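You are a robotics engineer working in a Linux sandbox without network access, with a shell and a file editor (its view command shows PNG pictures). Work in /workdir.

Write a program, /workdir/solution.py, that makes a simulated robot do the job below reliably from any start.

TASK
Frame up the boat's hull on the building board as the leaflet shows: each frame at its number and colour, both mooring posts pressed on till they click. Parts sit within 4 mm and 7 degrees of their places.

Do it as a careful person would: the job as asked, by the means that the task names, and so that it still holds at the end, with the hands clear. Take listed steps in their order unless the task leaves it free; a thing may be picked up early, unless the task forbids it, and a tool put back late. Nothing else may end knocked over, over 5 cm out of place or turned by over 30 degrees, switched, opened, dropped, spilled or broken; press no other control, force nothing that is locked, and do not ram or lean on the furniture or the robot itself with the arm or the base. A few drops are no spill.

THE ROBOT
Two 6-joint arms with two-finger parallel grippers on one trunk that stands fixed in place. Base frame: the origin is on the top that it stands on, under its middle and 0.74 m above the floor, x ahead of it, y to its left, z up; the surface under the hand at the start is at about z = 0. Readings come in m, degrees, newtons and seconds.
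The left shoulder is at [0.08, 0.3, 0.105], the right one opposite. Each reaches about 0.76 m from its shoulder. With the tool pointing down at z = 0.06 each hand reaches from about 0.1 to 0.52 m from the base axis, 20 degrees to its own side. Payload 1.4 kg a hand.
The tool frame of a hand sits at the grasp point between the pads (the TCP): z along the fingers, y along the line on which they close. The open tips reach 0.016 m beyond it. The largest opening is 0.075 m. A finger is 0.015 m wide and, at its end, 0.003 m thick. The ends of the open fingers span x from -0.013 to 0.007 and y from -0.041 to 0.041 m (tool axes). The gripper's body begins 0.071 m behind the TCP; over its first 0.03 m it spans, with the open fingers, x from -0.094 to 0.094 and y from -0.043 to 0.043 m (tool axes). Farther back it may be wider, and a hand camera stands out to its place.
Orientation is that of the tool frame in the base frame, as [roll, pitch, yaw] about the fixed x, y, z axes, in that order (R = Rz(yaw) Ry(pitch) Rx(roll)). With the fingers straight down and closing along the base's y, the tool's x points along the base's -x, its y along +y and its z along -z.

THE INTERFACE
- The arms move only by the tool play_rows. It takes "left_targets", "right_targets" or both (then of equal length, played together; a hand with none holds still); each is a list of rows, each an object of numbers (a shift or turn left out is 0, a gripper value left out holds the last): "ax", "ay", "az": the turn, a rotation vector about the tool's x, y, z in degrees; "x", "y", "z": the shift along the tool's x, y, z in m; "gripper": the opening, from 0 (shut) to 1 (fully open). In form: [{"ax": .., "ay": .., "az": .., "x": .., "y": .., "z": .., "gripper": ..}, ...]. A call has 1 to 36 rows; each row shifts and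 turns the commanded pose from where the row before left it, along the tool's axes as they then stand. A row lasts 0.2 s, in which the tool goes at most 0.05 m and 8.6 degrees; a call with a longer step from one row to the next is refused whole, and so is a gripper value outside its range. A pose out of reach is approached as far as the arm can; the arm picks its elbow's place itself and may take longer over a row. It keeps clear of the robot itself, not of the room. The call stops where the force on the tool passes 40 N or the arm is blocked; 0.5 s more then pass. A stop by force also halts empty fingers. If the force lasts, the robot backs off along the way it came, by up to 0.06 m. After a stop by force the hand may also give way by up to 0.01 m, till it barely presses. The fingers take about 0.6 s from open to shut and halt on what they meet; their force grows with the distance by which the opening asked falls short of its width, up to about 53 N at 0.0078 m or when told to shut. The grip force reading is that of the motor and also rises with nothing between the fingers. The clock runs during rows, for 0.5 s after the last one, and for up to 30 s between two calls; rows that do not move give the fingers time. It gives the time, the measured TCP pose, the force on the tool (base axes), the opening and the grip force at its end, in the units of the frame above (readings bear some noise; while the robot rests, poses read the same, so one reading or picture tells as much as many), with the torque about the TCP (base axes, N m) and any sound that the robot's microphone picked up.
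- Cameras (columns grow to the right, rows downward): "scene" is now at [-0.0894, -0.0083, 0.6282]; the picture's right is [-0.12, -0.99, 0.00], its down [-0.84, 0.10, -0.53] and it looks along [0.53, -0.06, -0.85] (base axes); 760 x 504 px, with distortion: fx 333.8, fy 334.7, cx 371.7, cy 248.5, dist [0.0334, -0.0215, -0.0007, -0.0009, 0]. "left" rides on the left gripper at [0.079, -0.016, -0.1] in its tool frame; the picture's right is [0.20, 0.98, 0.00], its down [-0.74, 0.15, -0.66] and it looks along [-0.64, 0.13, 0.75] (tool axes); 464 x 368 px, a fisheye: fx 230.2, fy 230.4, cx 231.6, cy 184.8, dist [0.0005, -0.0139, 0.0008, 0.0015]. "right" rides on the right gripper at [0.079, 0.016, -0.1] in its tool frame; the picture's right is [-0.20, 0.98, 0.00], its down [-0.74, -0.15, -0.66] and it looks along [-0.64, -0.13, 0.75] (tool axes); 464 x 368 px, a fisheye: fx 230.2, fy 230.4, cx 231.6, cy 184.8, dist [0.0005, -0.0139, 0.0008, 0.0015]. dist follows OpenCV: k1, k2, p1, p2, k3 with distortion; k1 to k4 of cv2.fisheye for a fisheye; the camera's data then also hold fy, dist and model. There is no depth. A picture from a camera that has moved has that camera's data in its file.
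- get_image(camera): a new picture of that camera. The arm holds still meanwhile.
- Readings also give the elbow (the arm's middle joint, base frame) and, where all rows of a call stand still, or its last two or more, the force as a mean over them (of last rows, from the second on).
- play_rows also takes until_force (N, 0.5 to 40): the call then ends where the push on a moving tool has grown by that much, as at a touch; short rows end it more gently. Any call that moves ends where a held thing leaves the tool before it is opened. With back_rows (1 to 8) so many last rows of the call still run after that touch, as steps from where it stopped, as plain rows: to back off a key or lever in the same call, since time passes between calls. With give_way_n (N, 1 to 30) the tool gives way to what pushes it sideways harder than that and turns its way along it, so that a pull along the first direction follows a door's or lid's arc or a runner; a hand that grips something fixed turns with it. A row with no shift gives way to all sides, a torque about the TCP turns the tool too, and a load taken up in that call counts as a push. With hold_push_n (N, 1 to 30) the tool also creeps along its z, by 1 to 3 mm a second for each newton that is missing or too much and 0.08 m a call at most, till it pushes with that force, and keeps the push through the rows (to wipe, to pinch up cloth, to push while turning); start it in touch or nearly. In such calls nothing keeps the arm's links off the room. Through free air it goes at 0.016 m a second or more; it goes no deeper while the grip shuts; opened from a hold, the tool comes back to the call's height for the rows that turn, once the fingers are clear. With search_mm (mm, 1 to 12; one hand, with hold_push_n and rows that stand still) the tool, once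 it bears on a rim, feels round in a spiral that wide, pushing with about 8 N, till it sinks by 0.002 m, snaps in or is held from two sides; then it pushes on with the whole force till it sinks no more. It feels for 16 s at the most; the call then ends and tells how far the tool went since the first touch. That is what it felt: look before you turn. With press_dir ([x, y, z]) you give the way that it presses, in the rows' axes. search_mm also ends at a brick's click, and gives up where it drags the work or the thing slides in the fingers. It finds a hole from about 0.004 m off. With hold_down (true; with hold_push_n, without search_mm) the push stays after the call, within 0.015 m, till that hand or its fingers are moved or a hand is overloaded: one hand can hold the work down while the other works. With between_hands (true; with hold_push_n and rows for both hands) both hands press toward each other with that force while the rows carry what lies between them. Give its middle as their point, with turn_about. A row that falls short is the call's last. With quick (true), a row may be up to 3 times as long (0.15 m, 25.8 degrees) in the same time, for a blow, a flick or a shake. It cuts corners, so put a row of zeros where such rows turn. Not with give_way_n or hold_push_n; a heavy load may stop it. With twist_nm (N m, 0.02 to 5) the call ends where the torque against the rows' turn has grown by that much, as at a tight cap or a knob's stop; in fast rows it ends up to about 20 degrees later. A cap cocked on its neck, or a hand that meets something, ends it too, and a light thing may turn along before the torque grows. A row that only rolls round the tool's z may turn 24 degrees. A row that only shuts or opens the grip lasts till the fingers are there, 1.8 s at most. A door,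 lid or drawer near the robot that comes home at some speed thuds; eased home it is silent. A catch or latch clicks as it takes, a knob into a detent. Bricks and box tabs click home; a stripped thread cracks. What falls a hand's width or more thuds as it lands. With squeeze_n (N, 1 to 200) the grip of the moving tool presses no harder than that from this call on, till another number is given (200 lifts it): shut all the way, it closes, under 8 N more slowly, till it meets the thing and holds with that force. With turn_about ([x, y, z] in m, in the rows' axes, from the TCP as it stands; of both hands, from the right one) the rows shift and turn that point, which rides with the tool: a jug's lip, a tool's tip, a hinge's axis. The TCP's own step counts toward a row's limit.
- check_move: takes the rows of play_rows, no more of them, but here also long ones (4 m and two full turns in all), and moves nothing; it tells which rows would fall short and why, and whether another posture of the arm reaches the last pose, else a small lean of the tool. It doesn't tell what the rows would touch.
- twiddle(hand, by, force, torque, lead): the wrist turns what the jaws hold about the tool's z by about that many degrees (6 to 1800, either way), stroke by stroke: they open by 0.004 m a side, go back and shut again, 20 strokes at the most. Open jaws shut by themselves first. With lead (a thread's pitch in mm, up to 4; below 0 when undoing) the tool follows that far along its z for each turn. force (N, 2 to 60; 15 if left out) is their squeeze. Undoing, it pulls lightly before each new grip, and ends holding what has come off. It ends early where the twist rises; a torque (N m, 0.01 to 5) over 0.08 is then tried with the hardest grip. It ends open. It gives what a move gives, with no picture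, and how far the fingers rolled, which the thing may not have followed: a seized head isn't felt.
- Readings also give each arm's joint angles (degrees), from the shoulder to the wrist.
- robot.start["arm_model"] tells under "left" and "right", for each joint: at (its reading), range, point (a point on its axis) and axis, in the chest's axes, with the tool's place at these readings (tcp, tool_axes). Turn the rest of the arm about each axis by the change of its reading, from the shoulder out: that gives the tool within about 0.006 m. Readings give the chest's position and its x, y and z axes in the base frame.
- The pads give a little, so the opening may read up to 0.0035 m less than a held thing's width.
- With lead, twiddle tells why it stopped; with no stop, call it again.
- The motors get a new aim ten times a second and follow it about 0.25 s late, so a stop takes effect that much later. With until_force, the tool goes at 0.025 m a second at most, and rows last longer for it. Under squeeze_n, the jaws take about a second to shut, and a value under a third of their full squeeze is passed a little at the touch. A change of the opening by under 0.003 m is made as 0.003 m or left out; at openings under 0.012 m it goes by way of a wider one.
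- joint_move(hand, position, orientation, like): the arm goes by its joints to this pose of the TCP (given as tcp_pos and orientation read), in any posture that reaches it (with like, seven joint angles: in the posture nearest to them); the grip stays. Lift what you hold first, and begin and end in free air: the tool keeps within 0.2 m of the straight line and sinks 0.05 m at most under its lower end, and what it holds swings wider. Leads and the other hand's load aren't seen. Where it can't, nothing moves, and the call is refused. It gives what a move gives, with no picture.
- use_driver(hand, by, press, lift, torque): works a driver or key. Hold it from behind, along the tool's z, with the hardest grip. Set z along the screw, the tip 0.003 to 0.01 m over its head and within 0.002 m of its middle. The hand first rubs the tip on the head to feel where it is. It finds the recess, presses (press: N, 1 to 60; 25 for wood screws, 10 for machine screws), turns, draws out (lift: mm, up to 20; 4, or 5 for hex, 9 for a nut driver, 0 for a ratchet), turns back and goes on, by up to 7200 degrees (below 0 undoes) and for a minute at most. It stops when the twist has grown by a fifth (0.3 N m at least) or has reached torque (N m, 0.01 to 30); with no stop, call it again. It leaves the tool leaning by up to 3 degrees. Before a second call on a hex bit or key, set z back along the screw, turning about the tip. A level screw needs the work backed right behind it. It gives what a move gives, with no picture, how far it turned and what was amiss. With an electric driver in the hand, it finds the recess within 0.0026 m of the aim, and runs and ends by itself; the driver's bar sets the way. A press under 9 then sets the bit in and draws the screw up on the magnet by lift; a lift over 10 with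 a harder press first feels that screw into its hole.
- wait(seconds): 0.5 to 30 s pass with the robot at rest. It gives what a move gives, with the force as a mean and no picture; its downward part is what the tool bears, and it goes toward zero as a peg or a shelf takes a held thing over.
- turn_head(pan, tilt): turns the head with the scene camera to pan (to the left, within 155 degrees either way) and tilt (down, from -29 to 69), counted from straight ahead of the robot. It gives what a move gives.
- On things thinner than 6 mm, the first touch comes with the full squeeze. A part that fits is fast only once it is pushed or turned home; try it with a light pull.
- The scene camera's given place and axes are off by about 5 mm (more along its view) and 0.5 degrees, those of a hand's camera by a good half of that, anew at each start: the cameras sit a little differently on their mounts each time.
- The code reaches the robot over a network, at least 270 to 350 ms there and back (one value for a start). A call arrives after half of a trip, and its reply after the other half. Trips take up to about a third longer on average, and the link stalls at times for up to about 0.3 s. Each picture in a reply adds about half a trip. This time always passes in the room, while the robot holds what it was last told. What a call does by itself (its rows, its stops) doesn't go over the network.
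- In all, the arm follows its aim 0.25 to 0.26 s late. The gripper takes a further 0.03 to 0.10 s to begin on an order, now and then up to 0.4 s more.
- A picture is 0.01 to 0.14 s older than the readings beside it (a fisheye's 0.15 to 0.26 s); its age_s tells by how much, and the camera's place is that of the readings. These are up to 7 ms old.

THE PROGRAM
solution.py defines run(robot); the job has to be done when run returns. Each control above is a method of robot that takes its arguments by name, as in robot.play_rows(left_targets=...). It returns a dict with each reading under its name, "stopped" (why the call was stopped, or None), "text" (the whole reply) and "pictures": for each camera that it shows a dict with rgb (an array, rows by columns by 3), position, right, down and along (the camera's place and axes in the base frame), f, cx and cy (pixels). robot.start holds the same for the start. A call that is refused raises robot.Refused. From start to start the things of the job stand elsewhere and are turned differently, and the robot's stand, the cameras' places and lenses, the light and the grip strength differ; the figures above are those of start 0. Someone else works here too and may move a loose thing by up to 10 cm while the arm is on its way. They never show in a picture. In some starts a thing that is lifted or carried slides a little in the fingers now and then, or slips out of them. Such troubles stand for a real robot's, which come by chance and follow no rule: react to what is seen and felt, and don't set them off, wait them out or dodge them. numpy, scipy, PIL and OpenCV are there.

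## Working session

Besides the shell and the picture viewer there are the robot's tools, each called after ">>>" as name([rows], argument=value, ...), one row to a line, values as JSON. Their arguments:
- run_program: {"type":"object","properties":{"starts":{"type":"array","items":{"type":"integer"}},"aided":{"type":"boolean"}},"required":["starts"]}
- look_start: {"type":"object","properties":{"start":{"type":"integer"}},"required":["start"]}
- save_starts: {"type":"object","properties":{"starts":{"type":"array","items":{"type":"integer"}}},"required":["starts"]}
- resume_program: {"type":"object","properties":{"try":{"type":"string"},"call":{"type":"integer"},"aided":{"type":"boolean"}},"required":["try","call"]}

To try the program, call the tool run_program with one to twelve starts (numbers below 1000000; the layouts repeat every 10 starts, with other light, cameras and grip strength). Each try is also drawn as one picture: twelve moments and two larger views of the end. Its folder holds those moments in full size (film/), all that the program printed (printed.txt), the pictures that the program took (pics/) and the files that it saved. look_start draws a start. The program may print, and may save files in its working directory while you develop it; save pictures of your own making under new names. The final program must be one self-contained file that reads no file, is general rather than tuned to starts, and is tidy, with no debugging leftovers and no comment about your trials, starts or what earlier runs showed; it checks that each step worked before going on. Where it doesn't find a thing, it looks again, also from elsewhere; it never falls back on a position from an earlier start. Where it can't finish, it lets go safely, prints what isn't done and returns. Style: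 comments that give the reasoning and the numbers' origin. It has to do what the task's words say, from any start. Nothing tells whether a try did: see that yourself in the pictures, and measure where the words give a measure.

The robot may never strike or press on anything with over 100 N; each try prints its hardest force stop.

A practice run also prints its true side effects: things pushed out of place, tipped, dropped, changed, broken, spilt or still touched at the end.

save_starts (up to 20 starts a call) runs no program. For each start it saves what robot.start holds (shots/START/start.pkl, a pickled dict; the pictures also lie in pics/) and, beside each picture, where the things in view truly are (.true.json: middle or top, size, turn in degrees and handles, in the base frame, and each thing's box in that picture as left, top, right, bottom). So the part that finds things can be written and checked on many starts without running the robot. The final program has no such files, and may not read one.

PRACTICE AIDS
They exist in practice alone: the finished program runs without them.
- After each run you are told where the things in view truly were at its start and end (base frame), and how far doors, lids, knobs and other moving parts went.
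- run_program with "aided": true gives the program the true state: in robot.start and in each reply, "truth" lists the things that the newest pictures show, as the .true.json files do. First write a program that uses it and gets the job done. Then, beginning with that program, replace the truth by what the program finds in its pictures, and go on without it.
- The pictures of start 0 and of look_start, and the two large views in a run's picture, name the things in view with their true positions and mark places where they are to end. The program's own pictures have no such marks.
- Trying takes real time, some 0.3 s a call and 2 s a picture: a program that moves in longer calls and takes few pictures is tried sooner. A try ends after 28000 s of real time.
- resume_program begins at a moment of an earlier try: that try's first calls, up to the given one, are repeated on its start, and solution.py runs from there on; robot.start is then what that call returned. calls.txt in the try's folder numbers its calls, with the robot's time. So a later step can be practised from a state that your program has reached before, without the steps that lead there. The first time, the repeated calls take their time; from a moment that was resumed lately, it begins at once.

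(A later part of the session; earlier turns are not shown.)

```bash
cd /workdir; cat src/g_arm.py
```

```text
# ---------------------------------------------------------------- the arms
# A finger's thickness and far edge at five levels of the tool's z, measured in the
# hand cameras' pictures.  Its near face lies at x = 7.
FINGER = np.array([(16, 2.5, -4.2), (0, 4.3, -20.8), (-16, 7.3, -33.8), (-34, 14.2, -49), (-50, 19.9, -60)])
TIP = pose(1.4, 0, 16)  # between the fingers' ends
FULL_OPENING = 75.0
STIFFNESS = np.array([200, 150, 170, 80, 20, 10.0])  # N m / rad, from the joints' give under a push
PARKED = np.array([115, 0, 75, 95, 0, 0.0])       # folded, beside and behind the work
OUT_OF_SIGHT = np.array([135, 28, 42, 97, 0, 0.0])  # hides none of the table from the scene camera


def finger_shell(sign):
    """The two faces of a finger that a hand camera sees; their edges tell where the camera sits."""
    front = [(0, 16)] + [(sign * thick, z) for z, thick, _ in FINGER] + [(0, -50)]
    inner = [(6.8, 16)] + [(far, z) for z, _, far in FINGER] + [(6.8, -50)]
    return Shape([Solid(front, 0, 6.8, 7, "hand"), Solid(inner, 1, -0.1, 0.1, "hand")])


def finger_bulk(sign):
    """A little more than all that a finger and its slide can hide."""
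    solids = [box((-94, 9), (-sign * 40, sign * 26), (-90, -47), "hand")]
    levels = np.linspace(16, -50, 9)
    thick, far = (np.interp(-levels, -FINGER[:, 0], FINGER[:, k]) for k in (1, 2))
    for k in range(8):
        outline = [(7.3, levels[k] + 0.3), (far[k] - 0.5, levels[k] + 0.3), (far[k + 1] - 0.5, levels[k + 1]), (7.3, levels[k + 1])]
        solids.append(Solid(outline, 1, *sorted((-sign * 0.3, sign * thick[k + 1])), "hand"))
    return Shape(solids)


def finger_pose(sign, opening):
    """The fingers splay by 2.5 degrees, so that their tips meet first."""
    return pose(0, sign * (opening / 2 - 0.2), 16, sign * 2.5) @ pose(z=-16)


FINGER_BULKS = {sign: finger_bulk(sign) for sign in (1, -1)}
WRIST_BULK = Shape([box((-80, -8), (-36, 36), (-215, -90), "hand"), box((-8, 108), (-38, 38), (-130, -86), "hand")])


def hand_bodies(tool, opening):
    """A hand as something that hides things and is in the way."""
    return [Node(finger_pose(sign, opening), None, tool, FINGER_BULKS[sign]) for sign in (1, -1)] + [
        Node(np.eye(4), None, tool, WRIST_BULK)]


def hand_balls(sign, opening):
    """Balls (x, y, z, radius) in the tool's frame that stand for the hand in checks for room."""
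    balls = []
    for z in (14.7, 10, 5, 0, -8, -16, -25, -34, -43):
        thick, far = (np.interp(-z, -FINGER[:, 0], FINGER[:, k]) for k in (1, 2))
        radius, splay = thick / 2, (16 - z) * 0.04
        balls += [(x, side * (opening / 2 + radius + splay), z, radius) for side in (1, -1)
                  for x in np.linspace(far + radius, 7 - radius, 2 if z > 3 else 3)]
    balls += [(x, y, -72, 16) for x in (-80, -55, -30, -6) for y in (-29, 0, 29)]
    balls += [(-44, 0, z, 34) for z in (-105, -140, -175)]
    return np.array(balls + [(20, -5 * sign, -114, 15), (50, -10 * sign, -108, 16), (85, -17 * sign, -107, 23)])


def camera_pose(picture):
    axes = Rotation.from_matrix(np.array([picture["right"], picture["down"], picture["along"]]).T)
    return pose(*np.array(picture["position"]) * 1000, *axes.as_rotvec(degrees=True))


class Mishap(Exception):
    """A step did not work out and has to be tried again."""


class Slip(Mishap):
    """The held part has fallen."""


class Arm:
    """An arm's readings and command, and what the pictures have taught about its errors.

    The readings are off by a few degrees in the joints.  Those offsets, and the foot's place
    relative to the board, are learnt by a Kalman filter; `fix` is what is left over at one place."""

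    def __init__(self, robot, side):
        self.robot, self.side, self.sign = robot, side, 1 if side == "left" else -1
        self.foot = pose(60, 300 * self.sign)
        self.error, self.error_doubt = np.zeros(9), np.diag(np.square([1.5, 1, 1, 2.5, 1.5, 3.5, 6, 6, 1.5]))
        self.fix, self.fresh, self.held = np.eye(4), True, None
        self.lag, self.sides, self.glides = np.zeros(6), np.ones(6), 0
        self.friction = np.array([0.05, 0.2, 0.3, 0.7, 0.65, 0.6])
        self.tool = Node(np.eye(4))
        self.palm = Node(np.eye(4), parent=self.tool)
        self.shells = [Node(np.eye(4), None, self.tool, finger_shell(sign)) for sign in (1, -1)]
        self.note(robot.start)
        self.aim = self.joints
        self.mount = inv(self.foot @ links(self.joints)[-1]) @ camera_pose(robot.start["pictures"][side])
        self.camera = Node(self.mount, [2, 2, 3.4, 0.3, 0.3, 0.3], self.tool)

    def note(self, reply):
        self.reply = reply
        turned = Rotation.from_euler("xyz", reply[self.side + "_orientation"], degrees=True)
        reading = pose(*np.array(reply[self.side + "_tcp_pos"]) * 1000, *turned.as_rotvec(degrees=True))
        self.joints = solve(inv(self.foot) @ reading)
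        self.tool.local = self.true_pose(self.joints) @ self.fix
        self.opening = reply[self.side + "_width"] * 1000
        self.fingers = hand_bodies(self.tool, self.opening)[:2]
        for shell, finger in zip(self.shells, self.fingers):
            shell.local = finger.local

    def true_pose(self, joints, error=None):
        error = self.error if error is None else error
        return shifted(self.foot, error[6:]) @ links(joints + error[:6])[-1]

    def joints_for(self, tools):
        return solve(inv(shifted(self.foot, self.error[6:])) @ tools @ inv(self.fix)) - self.error[:6]

    def picture(self):
        """A view from the hand camera, with the tool expected where the readings put it."""
        picture = self.robot.get_image(camera=self.side)["pictures"][self.side]
        self.joints = solve(inv(self.foot) @ camera_pose(picture) @ inv(self.mount))
        slopes = self.slopes()
        # Play in the gears: about 0.25 degrees in the wrist, less in the large joints.
        play = np.diag(np.square([0.12, 0.12, 0.12, 0.3, 0.3, 0.3, 0.6, 0.6, 0.6]))
        doubt = slopes @ (play + self.error_doubt * self.fresh) @ slopes.T
        self.tool.expect(self.true_pose(self.joints) @ self.fix, doubt)
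        return View(picture, self.camera)

    def slopes(self):
        back = inv(self.true_pose(self.joints))
        return np.stack([step_of(back @ self.true_pose(self.joints, self.error + nudge)) * 100
                         for nudge in np.eye(9) * 0.01], 1)

    def learn(self, result):
        """Take over the tool pose that a fit found."""
        if self.fresh:
            gain = self.error_doubt @ self.slopes().T @ np.linalg.inv(self.tool.doubt)
            self.error = self.error + gain @ step_of(inv(self.tool.prior) @ self.tool.local)
            self.error_doubt = self.error_doubt - gain @ (self.tool.doubt - result.spread(self.tool)) @ gain.T
            self.error_doubt += np.diag(np.square([0.05] * 6 + [0.3] * 3))  # they change with posture
        self.fix, self.fresh = inv(self.true_pose(self.joints)) @ self.tool.local, False

    def balls(self, joints, opening, load=None):
        """Centres (in the room) and radii of the hand's and the links' balls, for a stack of joints."""
        frames = [shifted(self.foot, self.error[6:]) @ frame for frame in links(joints + self.error[:6])]
        hand = hand_balls(self.sign, opening)
        if load is not None:
            hand = np.vstack([hand, np.insert(load, 3, 2, 1)])
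        centres = [np.einsum("nij,kj->nki", frames[4][:, :3, :3], hand[:, :3]) + frames[4][:, None, :3, 3]]
        for one, other, count in ((3, 2, 2), (2, 1, 5), (1, 0, 5)):
            share = np.arange(count)[:, None] / count
            centres.append(frames[one][:, None, :3, 3] * (1 - share) + frames[other][:, None, :3, 3] * share)
        return np.concatenate(centres, 1), np.concatenate([hand[:, 3], np.full(12, 40.0)])

    def play(self, aims, opening=None, **options):
        """Take the command through these joints, one in each row; False if the call was stopped."""
        rows = [dict(zip(("x", "y", "z", "ax", "ay", "az"), map(float, step * [1e-3, 1e-3, 1e-3, 1, 1, 1])))
                for step in self.steps([self.aim, *aims])]
        if opening is not None:
            rows[0]["gripper"] = float(np.clip(opening / FULL_OPENING, 0, 1))
        self.aim = aims[-1]
        for first in range(0, len(rows), 36):
            self.note(self.robot.play_rows(**{self.side + "_targets": rows[first:first + 36]}, **options))
            stopped = self.reply["stopped"] or "out of reach" in self.reply["text"]
            if stopped:
                self.aim = self.joints  # the robot then counts on from where it is
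            if self.held and (self.opening < 1.2 or "left the tool" in self.reply["text"]):
                raise Slip(f"the {self.held.name} slipped out of the fingers")
            if stopped:
                return False
        return True

    @staticmethod
    def steps(joints):
        tools = links(np.array(joints))[-1]
        return [step_of(inv(one) @ other) for one, other in zip(tools, tools[1:])]

    def paced(self, path, pace, rest=0):
        """Aims along a path of joints, at most `pace` mm apart, and `rest` more at its end."""
        corners = np.array([self.aim, *path])
        fine = np.vstack([np.linspace(one, other, 8, endpoint=False) for one, other in zip(corners, corners[1:])]
                         + [corners[-1:]])
        effort = [max(norm(step[:3]) / pace, norm(step[3:]) / min(pace / 2, 7.5)) for step in self.steps(fine)]
        effort = np.cumsum([0] + effort) + np.arange(len(fine)) * 1e-9
        marks = np.linspace(0, effort[-1], int(np.ceil(effort[-1])) + 1)[1:]
        return [*np.stack([np.interp(marks, effort, joint) for joint in fine.T], 1)] + [corners[-1]] * rest

    def aim_for(self, tools):
        return self.joints_for(tools) + self.lag

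    def line(self, goal, pace, rest=0):
        """Aims along the straight line to a true pose."""
        start = self.true_pose(self.aim - self.lag) @ self.fix
        step = step_of(inv(start) @ goal)
        shares = np.linspace(0, 1, 2 + int(norm(step[:3]) / 15))[1:]
        return self.paced(self.aim_for(np.array([start @ pose(*step * share) for share in shares])), pace, rest)

    def glide(self, goal):
        """Come down to a true pose so that it can be hit again.

        The joints stick, so small corrections do nothing or too much.  Each joint is
        therefore backed off past its friction and eased in from the side that the way
        on down keeps it on.  It then trails its aim by much the same `lag` every time."""
        joints = self.joints_for(goal)
        back = self.joints_for(pose(z=10) @ goal) - joints
        if not self.glides:
            self.sides = np.where(back < -0.01, -1, 1)
            self.lag = -self.sides * self.friction
        back = self.sides * np.maximum(np.abs(back), [0, 1, 1, 2.4, 2.6, 2.6])
        x, y = links(np.array([joints, joints + back]))[-1][:, :2, 3].T
        back[0] = -np.diff(np.arctan2(y, x))[0] / DEG  # the pan hardly sticks; it undoes the swing
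        aim = joints + self.lag
        if not self.play(self.paced([aim + back], 12, 2) + [aim + back * share for share in (0.7, 0.45, 0.25, 0.1, 0, 0)]):
            return False
        self.glides += 1
        log("       lag", self.sides * (self.joints - aim), step_of(links(self.joints)[-1])[:3] - step_of(links(joints)[-1])[:3])
        self.lag = self.lag + (aim - self.joints - self.lag) * (0.85 if self.glides == 1 else 0.6)
        self.friction += (-self.sides * self.lag - self.friction) * 0.15
        return True

    def nudge(self, motions):
        """Take the command, as it stands, through these motions of the room's frame."""
        return self.play(list(self.joints_for(np.array(motions) @ self.true_pose(self.aim) @ self.fix)))

    def shift(self, offsets):
        return self.nudge([pose(*offset) for offset in offsets])

    def springs(self, point):
        """For a force at a point of the load: the change of aim for each newton, and the give in mm."""
        local = apply(inv(self.true_pose(self.joints)), point)
        lever = np.array([apply(self.true_pose(self.joints + nudge), local) - point for nudge in np.eye(6) * 0.01]) * 100
        change = lever / STIFFNESS[:, None] / 1000 / DEG ** 2
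        return change, lever.T @ change

    def grip(self, opening):
        self.play([self.aim] * 2, opening)


class Room:
    """All that the arms must keep clear of."""

    def __init__(self):
        self.bodies, self.gaps = [], None

    def set_clutter(self, masks):
        self.gaps = [cv2.distanceTransform((~mask).astype(np.uint8), cv2.DIST_L2, 5) * CELL - CELL / 2 for mask in masks]

    def distance(self, points, limits, without=()):
        """How far the points are from everything, as far as their limits."""
        x, y, z = points.T
        result = np.minimum(limits, np.hypot(x, y) - 45)  # the camera's mast
        if self.gaps:
            def gap(kind, ahead):
                cells = np.rint((np.stack([ahead, y]) - CELLS[0, 0, :2, None]) / CELL).astype(int)
                return self.gaps[kind][cells[0].clip(0, len(CELLS) - 1), cells[1].clip(0, CELLS.shape[1] - 1)]

            # The low things on the table are at most 50 mm high; the cards lean back by about 30 degrees.
            result = np.minimum(result, np.hypot(gap(0, x), (z - 50).clip(0)))
            result = np.minimum(result, np.hypot(gap(1, x - 0.5 * z), (z - 260).clip(0)))
        for body in self.bodies:
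            if body not in without:
                result = body.shape.distance(apply(inv(body.world()), points), result)
        return result

    def clearance(self, arm, joints, opening, load=None, without=(), floor=0.0, enough=30.0):
        """The least gap between the arm and anything else, for each of a stack of joints."""
        centres, radii = arm.balls(joints, opening, load)
        limits = np.minimum(radii + enough, centres[..., 2] - floor)
        limits[:, -12:] = radii[-12:] + enough
        for y in (300, -300):  # the other arm's foot, and the hand against its own
            column = np.linalg.norm(centres - np.clip(centres, [60, y, 0], [60, y, 130 if y * arm.sign > 0 else 400]), axis=-1)
            count = len(radii) - (5 if y * arm.sign > 0 else 0)
            limits[:, :count] = np.minimum(limits, column - 70)[:, :count]
        upper_arm = np.linalg.norm(centres[:, :-12, None] - centres[:, None, -5:], axis=-1).min(-1) - 50
        limits[:, :-12] = np.minimum(limits[:, :-12], upper_arm)
        gaps = self.distance(centres.reshape(-1, 3), limits.ravel(), without).reshape(limits.shape)
        return (gaps - radii).min(1)
```

```bash
cd /workdir; cat src/h_plan.py; cat dev/harness.py
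```

```text
# ---------------------------------------------------------------- parts, grips and seats

def pinches(places, headings, level, width):
    """Ways to hold an upright part, as (tool pose in the part's frame, width, price).

    A place is (x, y, the height that no finger may pass, price); the pads are to meet the part at height `level`."""
    rows = []
    for (x, y, floor, price), heading, pitch in itertools.product(places, headings, range(-15, 61, 5)):
        rise = 5.6 * abs(np.sin(pitch * DEG))  # half the tip's width
        ahead = max(level - floor - rise, 0) * np.tan(pitch * DEG) * 0.6
        tip = pose(x, y, floor + rise, az=heading) @ pose(ahead) @ pointing(0, pitch)
        rows.append((tip @ inv(TIP), width, price + (max(pitch - 25, -pitch, 0) / 15) ** 2))
    return rows


def clamps(points, axis, width, depths):
    """Ways to hold a fallen part from any side, closing along one of its axes with the tips so far past a point."""
    closing = (pose(az=-90), np.eye(4), pose(ax=90))[axis]
    return [(pose(*point) @ closing @ pose(ay=angle) @ pose(z=depth, az=flip) @ inv(TIP), width, 4 / depth)
            for point, depth, angle, flip in itertools.product(points, depths, range(0, 360, 10), (0, 180))]


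class Grips:
    def __init__(self, rows):
        self.poses, self.widths, self.prices = map(np.array, zip(*rows))


class Gate:
    """A height above its seat at which a part can catch, at one of its `ends`, on its way down.

    It is to pass so far `aside` in x and y; the `play` in x and y is 0 where that way does not matter.
    A gate that is too tight to be hit is felt for, with a `draw` to that x."""

    def __init__(self, height, play, aside=(0, 0), ends=(0,), draw=0):
        self.height, self.play, self.ends, self.draw = height, np.array(play, float), np.array(ends), draw
        self.place = np.append(aside, height).astype(float)

    def level(self, error):
        """The height of the part's highest end."""
        return error[2] + (-self.ends * error[4] * DEG).max()

    def hover(self, tilt):
        """Where the part's lowest end is a good 2 mm above the gate, even when it is 0.3 degrees off."""
        return self.place + UP * (2 + (self.ends * tilt * DEG).max() + np.ptp(self.ends) / 200)


class Hunch:
    """The odds of where a gate lies by the pictures' measure, which is a little biased.  Each miss rules out a place."""

    OFFSETS = np.stack(np.meshgrid(*[np.linspace(-3, 3, 61)] * 2), -1)

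    def __init__(self, gate):
        self.play = gate.play
        spread = np.square(self.OFFSETS / 0.6).sum(-1)
        self.odds = np.exp(-spread / 2) + 0.04 * np.exp(-spread / 12)

    def miss(self, offset):
        gap = (self.OFFSETS - offset) * (self.play > 0) / (self.play + 1e-9)
        self.odds *= 1 - 0.8 * np.exp(-np.square(gap).sum(-1))

    def best(self):
        """Where to aim, given that the arm scatters by 0.3 mm."""
        odds = cv2.GaussianBlur(self.odds, (0, 0), 3)
        return np.append(self.OFFSETS[np.unravel_index(odds.argmax(), odds.shape)] * (self.play > 0), 0)


class Seat:
    """A place for a part, in the frame of what bears it (None for the table, or in the `air`).

    The part is clear of its neighbours `rise` above the place, and goes in with this `tilt` about y."""

    def __init__(self, bearer, local, rise, gates=(), tilt=0.0, air=False):
        self.bearer, self.local, self.rise, self.gates, self.tilt, self.air = bearer, local, rise, gates, tilt, air

    def world(self):
        return self.local if self.bearer is None else self.bearer.world() @ self.local

    def passes(self):
        """Offsets, in the room, at which the hand needs room on its way in and out."""
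        offsets = [0 * UP, 10 * UP] + ([gate.place + 8 * UP for gate in self.gates] or [20 * UP])
        offsets = np.array(offsets + [np.append(offsets[2][:2], max(self.rise, LOOK_HEIGHT))])
        return offsets * UP + offsets * (1 - UP) @ self.world()[:3, :3].T


class Part(Node):
    """A loose part; it looks the same after a turn by `period` (1 for a round one), and so in all its `ways`.

    The `grips` can put it into one of its `homes`, the `rescues` only get it off the table, where it
    can lie on one of its `faces` (given as turns)."""

    def __init__(self, name, shape, paint, period, homes, grips, rescues=(), faces=()):
        super().__init__(np.eye(4), on_table(1, 1), None, shape)
        self.name, self.paint, self.period, self.homes = name, paint, period, homes
        self.middle, self.faces = shape.corners.mean(0), [np.eye(4)] + [pose(0, 0, 0, *face) for face in faces]
        turns = [pose(az=yaw) for yaw in range(0, 360, max(period, 30))]
        if len(shape.solids) == 1 and shape.solids[0].is_box:  # a plain bar has no top or bottom
            turns += [one @ pose(ax=180) for one in turns]
        self.ways = np.array([pose(*self.middle) @ one @ pose(*-self.middle) for one in turns])
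        self.grips, self.rescues = Grips(grips), Grips(grips + [row for row in rescues if self.spares(*row[:2])])
        self.seat, self.done = None, False

    def spares(self, hold, width):
        """Whether the open hand keeps clear of the part."""
        balls = hand_balls(1, width + 2 * OPEN_GAP)
        return (self.shape.distance(apply(hold, balls[:, :3]), balls[:, 3] + 4) > balls[:, 3] + 3).all()

    def rest_in(self, seat, doubt):
        self.seat, self.parent = seat, seat.bearer
        self.expect(seat.local, doubt)

    def error(self, seat):
        """The step from the seat to where the part is, the nearest way round."""
        step = min((step_of(inv(seat.world()) @ self.world() @ way) for way in self.ways), key=lambda step: norm(step[3:]))
        return step * [1, 1, 1, 1, 1, self.period > 1]


def make_parts(board):
    """The parts in the leaflet's order."""
    # The keel passes the blocks well clear of the stern stop, then slides back to it and dips its bow behind the bow stop.
    gates = [Gate(22, (0, 1.2), (12, 0), (-165, 160)), Gate(9, (1.5, 0), (-1.5, 0), (180,))]
    keel = Part("keel", keel_shape(), "ply", 360, [Seat(board, pose(z=BOARD_TOP), 50, gates, 0.6)],
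                pinches([(x, 0, 16, (x / 50) ** 2) for x in range(-120, 121, 40)], (0, 180), 28, 6),
                clamps([(x, 0, 20) for x in (-40, 0, 40)], 2, 40, (2, 6)), [(90, 0, 0), (-90, 0, 0)])
    parts = [keel]
    for k, x in enumerate(STATIONS):
        homes = [Seat(keel, pose(x, 0, 6, az=yaw), 70, [Gate(34, (1.2, 2.5)), Gate(14, (0, 1.1))]) for yaw in (0, 180)]
        side = SECTIONS[k][-2] - 10
        parts.append(Part(f"frame {k + 1}", frame_shape(k), "ply", 180, homes,
                          pinches([(0, y, 38, (y / 10) ** 2) for y in (-14, -7, 0, 7, 14)], (90,), 48, 4),
                          clamps([(0, 11, 30), (0, -11, 30)], 2, 60, (1, 5))
                          + clamps([(0, side, 42), (0, 12, 10)], 0, 4, (6,)), [(0, 90, 0)]))
    for name, paint, x, side in (("servo bed", "navy", -40, 26), ("motor bed", "copper", 0, 32), ("ballast saddle", "lead", 40, 24)):
        # A bed goes in between the frames on the robot's side of the keel, since the arms barely reach that high over it.
        homes = [Seat(keel, pose(x, 0, 28, az=90 - 90 * sign), 50, [Gate(38, (1.2, 0), (0, -13 * sign)), Gate(12, (0, 1))])
                 for sign in (1, -1)]
        places = [(x, 0, side - depth, (x / 5) ** 2 + price) for x in (-3, 0, 3, 6) for depth, price in ((12, 0), (8.5, 2))]
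        parts.append(Part(name, bed_shape(paint), paint, 180, homes, pinches(places, (0,), side - 5, 36),
                          clamps([(0, 0, 16)], 1, 36, (4,)) + clamps([(0, 0, 16)], 0, 33, (4,)),
                          [(90, 0, 0), (0, 90, 0), (180, 0, 0)]))
    # The camera cannot see a held stringer's far end.  So the near end goes in first and is set against
    # the end frame; the far end then drops in by itself.
    gates = [Gate(10, (2, 0.9), (-2.5, 0), (0, 37)), Gate(0, (1, 0), (0.3, 0))]
    homes = [Seat(keel, pose(0, y, 56, az=yaw) @ pose(100), 25, gates, 3) for y in (NOTCH_Y, -NOTCH_Y) for yaw in (0, 180)]
    for name in ("first stringer", "second stringer"):
        parts.append(Part(name, stringer_shape(), "cedar", 180, homes, pinches([(-20, 0, -1, 0), (20, 0, -1, 2)], (0, 180), 5, 8),
                          clamps([(-100, 0, 5)], 2, 10, (3,)) + clamps([(-100, 0, 5)], 1, 8, (4,)), [(90, 0, 0)]))
    for name, end in (("afterdeck", -1), ("foredeck", 1)):
        places = [(-end * 44.8, 0, 5.5, 0)]
        gates = [Gate(17, (2, 0.8), (2.5 * end, 0)), Gate(4.3, (0, 0), (2.5 * end, 0), draw=-7 * end)]
        homes = [Seat(keel, pose(end * PEG_X, 0, SHEER), 30, gates, 4 * end)]
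        parts.append(Part(name, deck_shape(end), "deck", 360, homes,
                          pinches(places, (0, 180), 11, 26) + pinches(places, (90, 270), 11, 27.6)))
    gates = [Gate(13, (1.4, 0.5), (-3.8, 0), draw=9)]
    homes = [Seat(keel, pose(x, 0, 70, az=90), 25, gates, -5) for x in (-PEG_X, PEG_X)]
    for name in ("first post", "second post"):
        parts.append(Part(name, post_shape(), "brass", 1, homes, [row for heading in (-60, -30, 0, 30, 60) for row in pinches([(0, 0, 5, (heading / 30) ** 2)], (heading,), 13, 16.8)], (), [(0, 90, 0)]))
    return parts


# ---------------------------------------------------------------- planning

OPEN_GAP, RELEASE_GAP = 5.0, 2.5  # between each finger and the part, before taking it and after letting go
LOOK_HEIGHT = 40.0
STOP_PRICE = 7.0
Move = collections.namedtuple("Move", "price arm way hold width seat")


def outward(tools):
    """The way in which open fingers come off what lies between them: upward if they can, else straight back."""
    closing = tools[..., :3, 1]
    return unit(np.where(np.abs(closing[..., 2:]) < 0.85, UP - closing * closing[..., 2:], -tools[..., :3, 2]))


def cheapest(moves):
    return min((move for move in moves if move and np.isfinite(move.price)), key=lambda move: move.price, default=None)


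class Planner:
    """Finds a part's next move by pricing every arm, grip and seat."""

    def __init__(self, room, arms, part, homes):
        self.room, self.arms, self.part, self.homes = room, arms, part, homes
        self.ends = {arm: self.strain(arm, homes, part.grips, RELEASE_GAP) for arm in arms}

    def strain(self, arm, seats, grips, gap, chosen=True):
        """For each seat and each grip, the price of the hand's lack of room there.

        8 mm of room are plenty; near a joint's limit, a degree counts as a millimetre."""
        tools = np.array([seat.world() @ pose(ay=seat.tilt) for seat in seats])[:, None] @ grips.poses
        passes = np.stack([seat.passes() for seat in seats], 1)[:, :, None]
        stack = np.repeat(tools[None], len(passes), 0)
        stack[..., :3, 3] += passes * (1 - UP) + passes[..., 2:] * outward(tools)
        joints = arm.joints_for(stack)
        ease = np.minimum(leeway(joints).min(0) - 2, 8.0) * chosen
        stretched = ((36 - joints[:-1, ..., 2].min(0)).clip(0) / 5) ** 2  # a nearly straight elbow is hard to steer
        for width, there in itertools.product(set(grips.widths), joints):
            some = (ease > 0) & (grips.widths == width)
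            if some.any():
                gaps = self.room.clearance(arm, there[some], width + 2 * gap, without=[self.part], floor=-2, enough=8)
                ease[some] = np.minimum(ease[some], gaps)
        return np.where(ease > 0, (8 - ease) ** 2 / 8 + 3 / (ease + 0.2).clip(0.2) + stretched, np.inf)

    def takes(self, arm, places, grips, chosen=True):
        """Prices by place, way and grip; a place is a pose and how far the part has to rise from it."""
        seats = [Seat(None, place @ way, rise) for place, rise in places for way in self.part.ways]
        return self.strain(arm, seats, grips, OPEN_GAP, chosen).reshape(len(places), len(self.part.ways), -1) + grips.prices

    def onward(self, arm, stops):
        """The price of bringing the part home from each of the stops."""
        end = self.ends[arm].min(0)
        return (self.takes(arm, [(stop.world(), stop.rise) for stop in stops], self.part.grips, np.isfinite(end)) + end).min((1, 2))

    def starts(self, grips):
        holders = [arm for arm in self.arms if arm.held is self.part]
        return {arm: self.takes(arm, [(self.part.world(), self.part.seat.rise)], grips)[0] for arm in self.arms if arm not in holders}

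    def move(self, arm, grips, start, seats, ends):
        prices = start.min(0) + ends
        seat, grip = np.unravel_index(prices.argmin(), prices.shape)
        return Move(prices.min(), arm, self.part.ways[start[:, grip].argmin()], grips.poses[grip], grips.widths[grip], seats[seat])

    def home(self):
        grips = self.part.grips
        return cheapest(self.move(arm, grips, start, self.homes, self.ends[arm]) for arm, start in self.starts(grips).items())

    def to_stop(self, stops, grips, onward=None):
        """The best move to one of the stops; unless given, the price of going home from there counts too."""
        if not stops:
            return None
        if onward is None:
            onward = np.min([self.onward(arm, stops) for arm in self.arms], 0)
        moves = []
        for arm, start in self.starts(grips).items():
            ends = self.strain(arm, stops, grips, RELEASE_GAP, np.isfinite(start.min(0) + onward[:, None]))
            moves.append(self.move(arm, grips, start, stops, ends + onward[:, None] + STOP_PRICE))
        return cheapest(moves)

    def to_other_hand(self):
        """The best way to hold the part up, upright, so that the other hand can take it home."""
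        grips, moves = self.part.rescues, []
        stops = [Seat(None, pose(x, y, z, az=yaw) @ pose(*-self.part.middle), 10, air=True)
                 for x, y, z, yaw in itertools.product((260, 330), (-70, 0, 70), (170, 230), range(0, 360, 30))]
        for arm, start in self.starts(grips).items():
            (other,) = set(self.arms) - {arm}
            onward = self.onward(other, stops)
            ends = self.strain(arm, stops, grips, RELEASE_GAP, np.isfinite(start.min(0) + onward[:, None]))
            for _ in range(25):  # the giving hand is in the way, so the best grips are priced again with it
                move = self.move(arm, grips, start, stops, ends + onward[:, None])
                if not np.isfinite(move.price):
                    break
                hand = hand_bodies(Node(move.seat.world() @ move.hold), move.width)
                self.room.bodies += hand
                more = self.onward(other, [move.seat])[0] - onward[stops.index(move.seat)]
                del self.room.bodies[-len(hand):]
                moves.append(move._replace(price=move.price + more + 2 * STOP_PRICE))
                ends[:, (grips.poses == move.hold).all((1, 2))] = np.inf
        return cheapest(moves)


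def route(room, arm, goal, opening):
    """Joints from here to the goal, with the shoulder raising the hand over what lies between."""
    load = None
    if arm.held:
        load = apply(inv(arm.tool.world()) @ arm.held.world(), arm.held.shape.points[::12])
    ways = np.linspace(arm.aim, goal, 3 + int(np.abs(goal - arm.aim).max() / 6))
    lifts = np.arange(0, 64, 3.0)
    grid = ways[:, None] - lifts[:, None] * np.eye(6)[1]
    # Nothing that may have been overlooked on the table is higher than 70 mm.
    gaps = room.clearance(arm, grid.reshape(-1, 6), opening, load, [arm.held], floor=70).reshape(len(ways), -1)
    wanted = np.minimum(gaps.max(1, keepdims=True) - 1, 25)
    needed = lifts[(gaps >= wanted).argmax(1)]
    needed = np.max([np.roll(np.pad(needed, 1, "edge"), shift)[1:-1] for shift in (-1, 0, 1)], 0)
    needed = np.minimum(np.maximum.accumulate(needed), np.maximum.accumulate(needed[::-1])[::-1])
    return [*(ways - needed[:, None] * np.eye(6)[1]), goal]




# ================= development harness (not part of the final program)
import pickle, glob, os, sys, time, traceback, io
np.set_printoptions(precision=1, suppress=True, linewidth=220)
DEV = dict(calls=0, time=0.0, looks=0, tape=[], robot=None)
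def fmt(a):
    if isinstance(a, tuple): return '(' + ','.join(fmt(b) for b in a) + ')'
    if isinstance(a, float): return f'{a:.2f}'
    if isinstance(a, np.ndarray) and a.ndim == 1 and a.dtype.kind == 'f': return '[' + ' '.join(f'{x:.1f}' if abs(a).max() > 1 else f'{x:.2f}' for x in a) + ']'
    return str(a)
def log(*a):
    with open('log.txt', 'a') as f: f.write(f"{DEV['time']:.0f} #{DEV['calls']} L{DEV['looks']} " + ' '.join(fmt(b) for b in a) + '\n')
class Tap:
    def __init__(self, robot):
        DEV['robot'] = robot; self.start = robot.start; self.Refused = robot.Refused
    def __reduce__(self): return (str, ('tap',))
    def __getattr__(self, name):
        def call(**kw):
            r = getattr(DEV['robot'], name)(**kw); DEV['calls'] += 1; DEV['time'] = r.get('time') or DEV['time']
            with open('tape.pkl', 'ab') as f: pickle.dump((name, kw, dict(r)), f)
            extra = [l for l in r['text'].split('\n') if not l.startswith(('left_', 'right_', 'chest', 'head', 'time')) and 'joints allow' not in l and 'mean force' not in l and l.strip()] if name != 'get_image' else []
            if extra: log('  TEXT', extra)
            return r
        return call
class Pk(pickle.Pickler):
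    def persistent_id(self, o):
        if isinstance(o, type) and globals().get(o.__name__) is o and o.__module__ == Job.__module__: return o.__name__
class Un(pickle.Unpickler):
    def persistent_load(self, n): return globals()[n]
def ckname(r): return 'ck_%.1f_%s.pkl' % (r['time'], '_'.join('%d' % round(x * 1e4) for x in list(r['left_tcp_pos']) + list(r['right_tcp_pos'])))
def checkpoint(job):
    r = DEV['robot'].play_rows(left_targets=[{}]); DEV['calls'] += 1
    with open('tape.pkl', 'ab') as f: pickle.dump(('checkpoint', {}, dict(r)), f)
    for a in job.arms: a.reply = {k: v for k, v in a.reply.items() if k != 'pictures'}
    with open(ckname(r), 'wb') as f: Pk(f).dump((job, DEV['calls'], DEV['looks']))
    log('CHECKPOINT call', DEV['calls'], 'cpu', time.process_time())
_fit = fit
def fit(views, targets, bodies, free, reach=None, tries=3):
    DEV['depth'] = DEV.get('depth', 0) + 1
    try: res = _fit(views, targets, bodies, free, reach, tries)
    finally: DEV['depth'] -= 1
    if views[0].fisheye and not DEV['depth']:
        DEV['looks'] += 1; sc = 2; e = res.sets[0]; moved = e.linearise([])[0]
        im = cv2.resize((255 * (views[0].rgb[..., ::-1] / 255) ** 0.75).astype(np.uint8), None, fx=sc, fy=sc, interpolation=cv2.INTER_CUBIC)
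        for p, q in zip(e.pixel + moved[:, None] * e.normal, res.agreed):
            cv2.circle(im, tuple(np.round(((p + 0.5) * sc - 0.5) * 16).astype(int)), 14, (0, 255, 0) if q > 0.15 else (0, 0, 255), -1, cv2.LINE_AA, 4)
        cv2.putText(im, 'L%d' % DEV['looks'], (5, 25), 0, 0.8, (0, 255, 255), 2)
        os.makedirs('L', exist_ok=True); cv2.imwrite('L/%d.jpg' % DEV['looks'], im, [cv2.IMWRITE_JPEG_QUALITY, 85])
    return res
def nearest_ck(r):
    nums = lambda n: np.array([float(x) for x in os.path.basename(n)[3:-4].split('_')])
    return min(glob.glob('/workdir/runs/*/ck_*.pkl'), key=lambda n: (np.abs(nums(n) - nums(ckname(r))) * [20, 1, 1, 1, 1, 1, 1]).sum() - 1e-9 * os.path.getmtime(n))
def run(robot):
    cv2.setNumThreads(1)
    tap = Tap(robot)
    with open('tape.pkl', 'ab') as f: pickle.dump(('start', {}, dict(robot.start)), f)
    if robot.start['time'] > 1:
        job, DEV['calls'], DEV['looks'] = Un(open(nearest_ck(robot.start), 'rb')).load()
        job.robot = tap
        for a in job.arms: a.robot = tap
        job = refresh(job)
    else: job = Job(tap)
    try: job.build()
    except Exception as e:
        log('CRASH', traceback.format_exc()); print('CRASH', repr(e))
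def refresh(job):
    """Carry an old pickled job over to the present shapes, grips and seats."""
    class Fake: start = pickle.load(open('/workdir/shots/0/start.pkl', 'rb'))
    new = Job(Fake); new.robot = job.robot
    old = not hasattr(job.parts[0], 'homes')
    node = {id(a): b for a, b in zip([job.board, job.stand] + job.racks + job.parts, [new.board, new.stand] + new.racks + new.parts)}
    for a, b in zip([job.board, job.stand] + job.racks, [new.board, new.stand] + new.racks): b.local, b.prior = a.local, a.prior; b.doubt = getattr(a, 'doubt', None)
    seats = {id(a): b for a, b in zip(job.slots, new.slots)}
    for p, q in zip(job.parts, new.parts):
        seats.update({id(p.home): q.homes[0]} if old else {id(a): b for a, b in zip(p.homes, q.homes)})
    for p, q in zip(job.parts, new.parts):
        q.local, q.prior, q.doubt, q.done = p.local, p.prior, p.doubt, p.done
        q.parent = node.get(id(p.parent), p.parent)
        if p.seat: q.seat = seats.get(id(p.seat)) or Seat(node.get(id(p.seat.bearer)), p.seat.local, p.seat.rise, air=getattr(p.seat, 'air', False))
        if old and q in new.stringers: q.local = q.prior = q.local @ pose(100)
        if old and q.done and (q is new.keel or q in new.beds): q.local = q.prior = shifted(q.prior, [0, 0, 2 if q is new.keel else -2])
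        if p is job.last: new.last = q
    for a, b in zip(job.arms, new.arms):
        for k, v in vars(b).items():
            if not hasattr(a, k): setattr(a, k, v)
        if old: a.error[8] += 2
        a.held = node.get(id(a.held))
    new.arms, new.mishaps, new.room.gaps = job.arms, 0, job.room.gaps
    new.room.bodies = [node.get(id(b), b) for b in job.room.bodies]
    return new
```

```bash
cd /workdir; cat src/d_parts.py src/f_find.py
```

```text
# ---------------------------------------------------------------- the kit
# All sizes were measured by fitting these outlines to close pictures of the parts.
# In the boat's frame x points to the bow, y away from the robot and z up.

COLOURS = ["red", "yellow", "green", "blue", "pink", "orange", "purple", "black"]  # frames 1 to 8
LEVELS = (2, 8, 17, 29, 44, 60)  # heights at which the frames have these half-widths:
SECTIONS = [(19.8, 26.2, 31.2, 36.1, 38.5, 39), (26.4, 34.4, 40.1, 44.2, 46.6, 47), (33.1, 41.6, 47.2, 50.8, 52.6, 53),
            (37.0, 45.8, 51.6, 55.1, 56.7, 57), (33.6, 42.8, 48.9, 52.7, 54.6, 55), (27.6, 36.0, 42.0, 46.6, 49.5, 50),
            (21.1, 26.4, 32.7, 37.6, 41.7, 43), (15.2, 19.0, 22.7, 27.3, 31.1, 33)]
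STATIONS = np.arange(-140.0, 141.0, 40.0)
BOARD_TOP, KEEL_TOP, SHEER, PEG_X, NOTCH_Y = 18.0, 40.0, 66.0, 168.0, 24.0
RACK_PITCH = 46.0


def board_shape():
    solids = [box((-220, 220), (-60, 60), (2, BOARD_TOP), "white"),
              box((-203.7, -190.7), (-15, 15), (BOARD_TOP, 60), "wood"),
              box((181, 195.6), (-15, 15), (BOARD_TOP, 27), "red")]
    for x, colour in zip(STATIONS, COLOURS):
        solids += [box((x - 8, x + 8), (-40.8, -28.7), (17, BOARD_TOP + 0.1), colour),
                   box((x - 8, x + 8), (-60.1, -59), (4.5, 15.5), colour)]
    return Shape(solids + [box(xs, (side * 3.7, side * 16.8), (BOARD_TOP, 40), "wood")
                           for xs in ((-176, -156), (148, 168)) for side in (1, -1)])


def keel_shape():
    def tab(x):
        return [(x - 9, SHEER), (x - 9, 70), (x + 9, 70), (x + 9, SHEER)]

    outline = [(-190, 0), (-190, SHEER), *tab(-PEG_X), (-152, SHEER), (-152, KEEL_TOP)]
    for x in STATIONS:
        outline += [(x - 3.5, KEEL_TOP), (x - 2.3, 38), (x - 2.3, 20), (x + 2.3, 20), (x + 2.3, 38), (x + 3.5, KEEL_TOP)]
    outline += [(152, KEEL_TOP), (152, SHEER), *tab(PEG_X), (207, SHEER), (203, 48.5), (194.2, 28), (180, 10), (180, 0)]
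    return Shape([Solid(outline, 1, -3, 3, "ply", "char")] + [rod(x, 2.75, 70, 83, "wood") for x in (-PEG_X, PEG_X)])


def stand_shape():
    solids = [box((-130, 130), (-90, 19.5), (0, 8), "wood")]
    for end in (1, -1):
        solids.append(box((end * 115, end * 127.6), (-89.9, -23), (8, 18), "wood"))
        solids += [box((end * 112, end * 127.6), (side * 3.7, side * 13.4), (8, 21.6), "wood") for side in (1, -1)]
    return Shape(solids)


def frame_shape(index):
    """A frame lies across the boat, so its outline is in y and z."""
    half = [(3.3, 14), (3.3, 0), (SECTIONS[index][0] / 2, 0), *zip(SECTIONS[index], LEVELS)]
    if 0 < index < 7:
        half += [(NOTCH_Y + 4.9, 60), (NOTCH_Y + 4.9, 50), (NOTCH_Y - 4.9, 50), (NOTCH_Y - 4.9, 60)]
    return Shape([Solid(mirrored(half, 0), 0, -2, 2, "ply", "char"), box((-2.1, 2.1), (-11, 11), (47, 60.1), COLOURS[index])])


def rack_shape():
    """The origin is under the first slot; the others follow along x."""
    rails = [box((k * RACK_PITCH + side * 2.5, k * RACK_PITCH + side * 8.3), (-30, 30), (10, 20.5), "wood")
             for k in range(4) for side in (1, -1)]
    return Shape([box((-16, 154), (-45, 45), (0, 10), "wood")] + rails)


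def bed_shape(paint):
    height = 24 if paint == "lead" else 26
    solids = [Solid(mirrored([(3.5, 12), (3.5, 0), (18, 0), (18, height)], 0), 0, -16.5, 16.5, paint)]
    if paint == "copper":
        solids += [box((-16.5, 16.5), (side * 11.3, side * 18), (height, 32), paint) for side in (1, -1)]
    if paint == "navy":
        solids += [box((side * 12, side * 16.5), (-18, 18), (height, 31), paint) for side in (1, -1)]
    return Shape(solids)


def deck_shape(end):
    """The foredeck (end 1) or afterdeck (-1), with the origin under its slot."""
    half = ([(-72.5, 45), (-42, 39), (-15, 30.5), (12, 19.7), (30, 10.6), (43, 1.6)] if end > 0 else
            [(72.5, 49), (30, 41.3), (6, 36.3), (-12, 29), (-22, 19.7), (-26, 10.4)])
    return Shape([Solid(mirrored(half, 1), 2, 0, 4, "deck", "char"),
                  box((-end * 31, -end * 58.6), (-13, 13), (4, 16), "cedar"),
                  box((-9.2, 9.2), (-3.3, 3.3), (3.5, 4.05), "lead")])


def stringer_shape():
    """The origin is where it lies in the outermost notch at the end that is held."""
    return Shape([box((-237, 37), (-4, 4), (0, 10), "cedar")])


def post_shape():
    return Shape([rod(0, 7.4, 0, 13, "brass"), rod(0, 5.5, 13, 18, "brass"), rod(0, 8.4, 18.5, 21, "brass")])


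# ---------------------------------------------------------------- finding things
# With no idea where a thing is, its coloured silhouette is tried, at every turn,
# on each patch of its colour.  The edge fit then gives the exact place.

def hue_of(logs):
    return logs[..., [0, 2]] - logs[..., 1:2]


class Search:
    """A picture's colours, balanced on the green table, and the things already known in it."""

    def __init__(self, view):
        self.view, self.eye = view, view.node.world()[:3, 3]
        self.pixels = np.stack(np.meshgrid(*map(np.arange, view.size)), -1)
        self.rays = view.rays(self.pixels)
        logs = np.log(view.smooth + 10)
        table, some = PAINT_LOG[TABLE], logs[self.rays[..., 2] < -0.5][::5]
        for width in (0.12, 0.08, 0.05, 0.05):  # the commonest hue near green is the table's
            weight = np.exp(-0.5 * (((hue_of(some) - hue_of(table)) / width) ** 2).sum(-1))
            table = weight @ some / weight.sum()
        self.logs = logs - (table - PAINT_LOG[TABLE]).astype(np.float32)
        self.maps = np.stack([self.likeness(self.logs, paint) for paint in range(len(PAINTS))])
        self.maps[:, ~view.inside(self.pixels, 1)] = 0
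        self.known, self.taken = [], np.zeros(view.size[::-1], bool)

    @staticmethod
    def likeness(logs, paint):
        """0 to 1.  Shade darkens a face by up to two thirds and takes some of its colour."""
        wanted = hue_of(PAINT_LOG[paint])
        hue = np.linalg.norm(hue_of(logs) - wanted, axis=-1) / (0.1 + 0.17 * norm(wanted))
        light = logs.mean(-1) - PAINT_LOG[paint].mean()
        light /= np.where(light > 0, 0.5, 0.45 if paint == PAINT_INDEX["white"] else 0.8)
        return (1 / (1 + 0.25 * (hue ** 2 + light ** 2) ** 2)).astype(np.float32)

    def claim(self, bodies):
        self.known += bodies
        self.taken |= (cast(self.eye, self.rays.reshape(-1, 3), bodies)[2] > 0).reshape(self.taken.shape)

    def slide(self, root, bodies, reach):
        """The best score of the silhouette as it slides over the table, and the pose for it."""
        corners = self.view.project(np.vstack([apply(body.world(), body.shape.corners) for body in bodies]))
        low, high = corners.min(0), corners.max(0)
        pitch = max(1.0, np.sqrt((high - low).prod() / 1200))
        grid = np.stack(np.meshgrid(*[np.arange(a - 3 * pitch, b + 3 * pitch, pitch) for a, b in zip(low, high)]), -1)
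        rays = self.view.rays(grid.reshape(-1, 2))
        depth, paint, _ = cast(self.eye, rays, bodies)
        own = (paint != TABLE).reshape(grid.shape[:2]).astype(np.uint8)
        rim = (cv2.dilate(own, np.ones((5, 5))) > cv2.dilate(own, np.ones((2, 2)))).ravel()
        counts = np.bincount(paint)[paint]
        weight = np.where(paint != TABLE, counts ** -0.3, 0)  # small patches of another colour tell much
        weight = 0.65 * weight / max(weight.sum(), 1e-9) + 0.35 * rim / max(rim.sum(), 1)
        used = np.nonzero(weight)[0]
        steps = np.linspace(-reach, reach, 11)
        shifts = np.stack([*np.meshgrid(steps, steps), np.zeros((11, 11))], -1).reshape(-1, 3)
        middle = apply(bodies[0].world(), bodies[0].shape.corners.mean(0))
        moved = grid.reshape(-1, 2)[used] + (self.view.project(middle + shifts) - self.view.project(middle))[:, None]
        x, y = np.moveaxis(np.rint(moved).astype(int).clip(0, self.view.size - 1), -1, 0)
        scores = np.where(self.taken[y, x], 0.45, self.maps[paint[used], y, x]) @ weight[used]
        return scores.max(), shifted(root.local, shifts[scores.argmax()])

    def patches(self, paint, size, height, count):
        """Places within the arms' reach where the paint stands out from its surroundings."""
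        x, y = np.meshgrid(np.arange(-40.0, 760, 3), np.arange(-800.0, 800, 3))
        places = np.stack([x, y, np.full(x.shape, height)], -1)
        pixels = self.view.project(places)
        seen = self.view.sample(pixels, self.maps[PAINT_INDEX[paint]] * ~self.taken) * self.view.inside(pixels, 1)
        rating = cv2.GaussianBlur(seen, (0, 0), size / 12) - 0.8 * cv2.GaussianBlur(seen, (0, 0), size / 4)
        for _ in range(count):
            best = np.unravel_index(rating.argmax(), rating.shape)
            yield places[best] * [1, 1, 0]
            rating[np.hypot(x - x[best], y - y[best]) < size * 0.7] = -1

    def locate(self, root, bodies, paint, period=360, count=5):
        """Put `root`, which carries the bodies, where they show best; returns the score (0 to 1)."""
        root.local = np.eye(4)
        corners = np.vstack([apply(body.world(), body.shape.corners) for body in bodies])
        middle, extent = (corners.min(0) + corners.max(0)) / 2, np.ptp(corners, axis=0)
        size, pitch = np.sqrt(extent[:2].prod()), np.clip(2400 / extent[:2].max(), 8, 20)
        centring, results = pose(-middle[0], -middle[1]), []

        def best_of(poses, reach):
            tried = []
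            for root.local in poses:
                tried.append(self.slide(root, bodies, reach))
            return max(tried, key=lambda result: result[0])

        for place in self.patches(paint, size, middle[2], count):
            results.append(best_of([pose(*place, az=yaw) @ centring for yaw in np.arange(0, period, pitch)], size / 3))
        results = sorted(results, key=lambda result: -result[0])[:3]
        if period == 360:  # only details tell the two ends of a long thing apart
            results.append((0, results[0][1] @ inv(centring) @ pose(az=180) @ centring))
        for k, (_, rough) in enumerate(results):
            turns = [0] if period == 1 else np.linspace(-0.6, 0.6, 5) * pitch
            _, rough = best_of([rough @ inv(centring) @ pose(az=yaw) @ centring for yaw in turns], size / 10)
            root.expect(rough, on_table(4, pitch / 3))
            shown = fit([self.view], bodies, bodies + self.known, [root], reach=6).support(*bodies)[0]
            results[k] = (self.slide(root, bodies, 1)[0] * (0.5 + 0.5 * shown), root.local)
        score, found = max(results, key=lambda result: result[0])
        root.expect(found)
        return score

    def colour_at(self, points):
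        return np.median(self.view.sample(self.view.project(points)[None], self.logs)[0], 0)

    def clutter(self):
        """Masks, over the table's cells, of whatever else lies there and of the tall white cards."""
        pixels = self.view.project(CELLS)
        unknown = 1 - cv2.dilate(self.taken.astype(np.uint8), np.ones((7, 7)))
        greenish = np.linalg.norm(hue_of(self.logs) - hue_of(PAINT_LOG[TABLE]), axis=-1) < 0.17
        low = cv2.morphologyEx(~greenish * unknown, cv2.MORPH_OPEN, np.ones((3, 3)))
        white = cv2.blur(self.maps[PAINT_INDEX["white"]] * unknown, (25, 25)) > 0.45
        tall = cv2.morphologyEx(low, cv2.MORPH_OPEN, np.ones((15, 15))) * cv2.dilate(white * low, np.ones((21, 21)))
        robot = (CELLS[..., 0] < 110) | (np.hypot(CELLS[..., 0] - 60, np.abs(CELLS[..., 1]) - 320) < 110)
        low, tall = (self.view.sample(pixels, mask.astype(np.float32)) > 0.5 for mask in (low, tall))
        return low & ~robot, tall & (CELLS[..., 0] > 300)  # nearer white is the robot's own


def on_table(shift, yaw):
    """The doubt of a thing that stands flat on something level."""
    return [shift, shift, 0.05, 0.03, 0.03, yaw]


CELL = 4.0
CELLS = np.stack([*np.meshgrid(np.arange(-100, 900, CELL), np.arange(-900, 900, CELL), indexing="ij"),
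                  np.zeros((250, 450))], -1)
```

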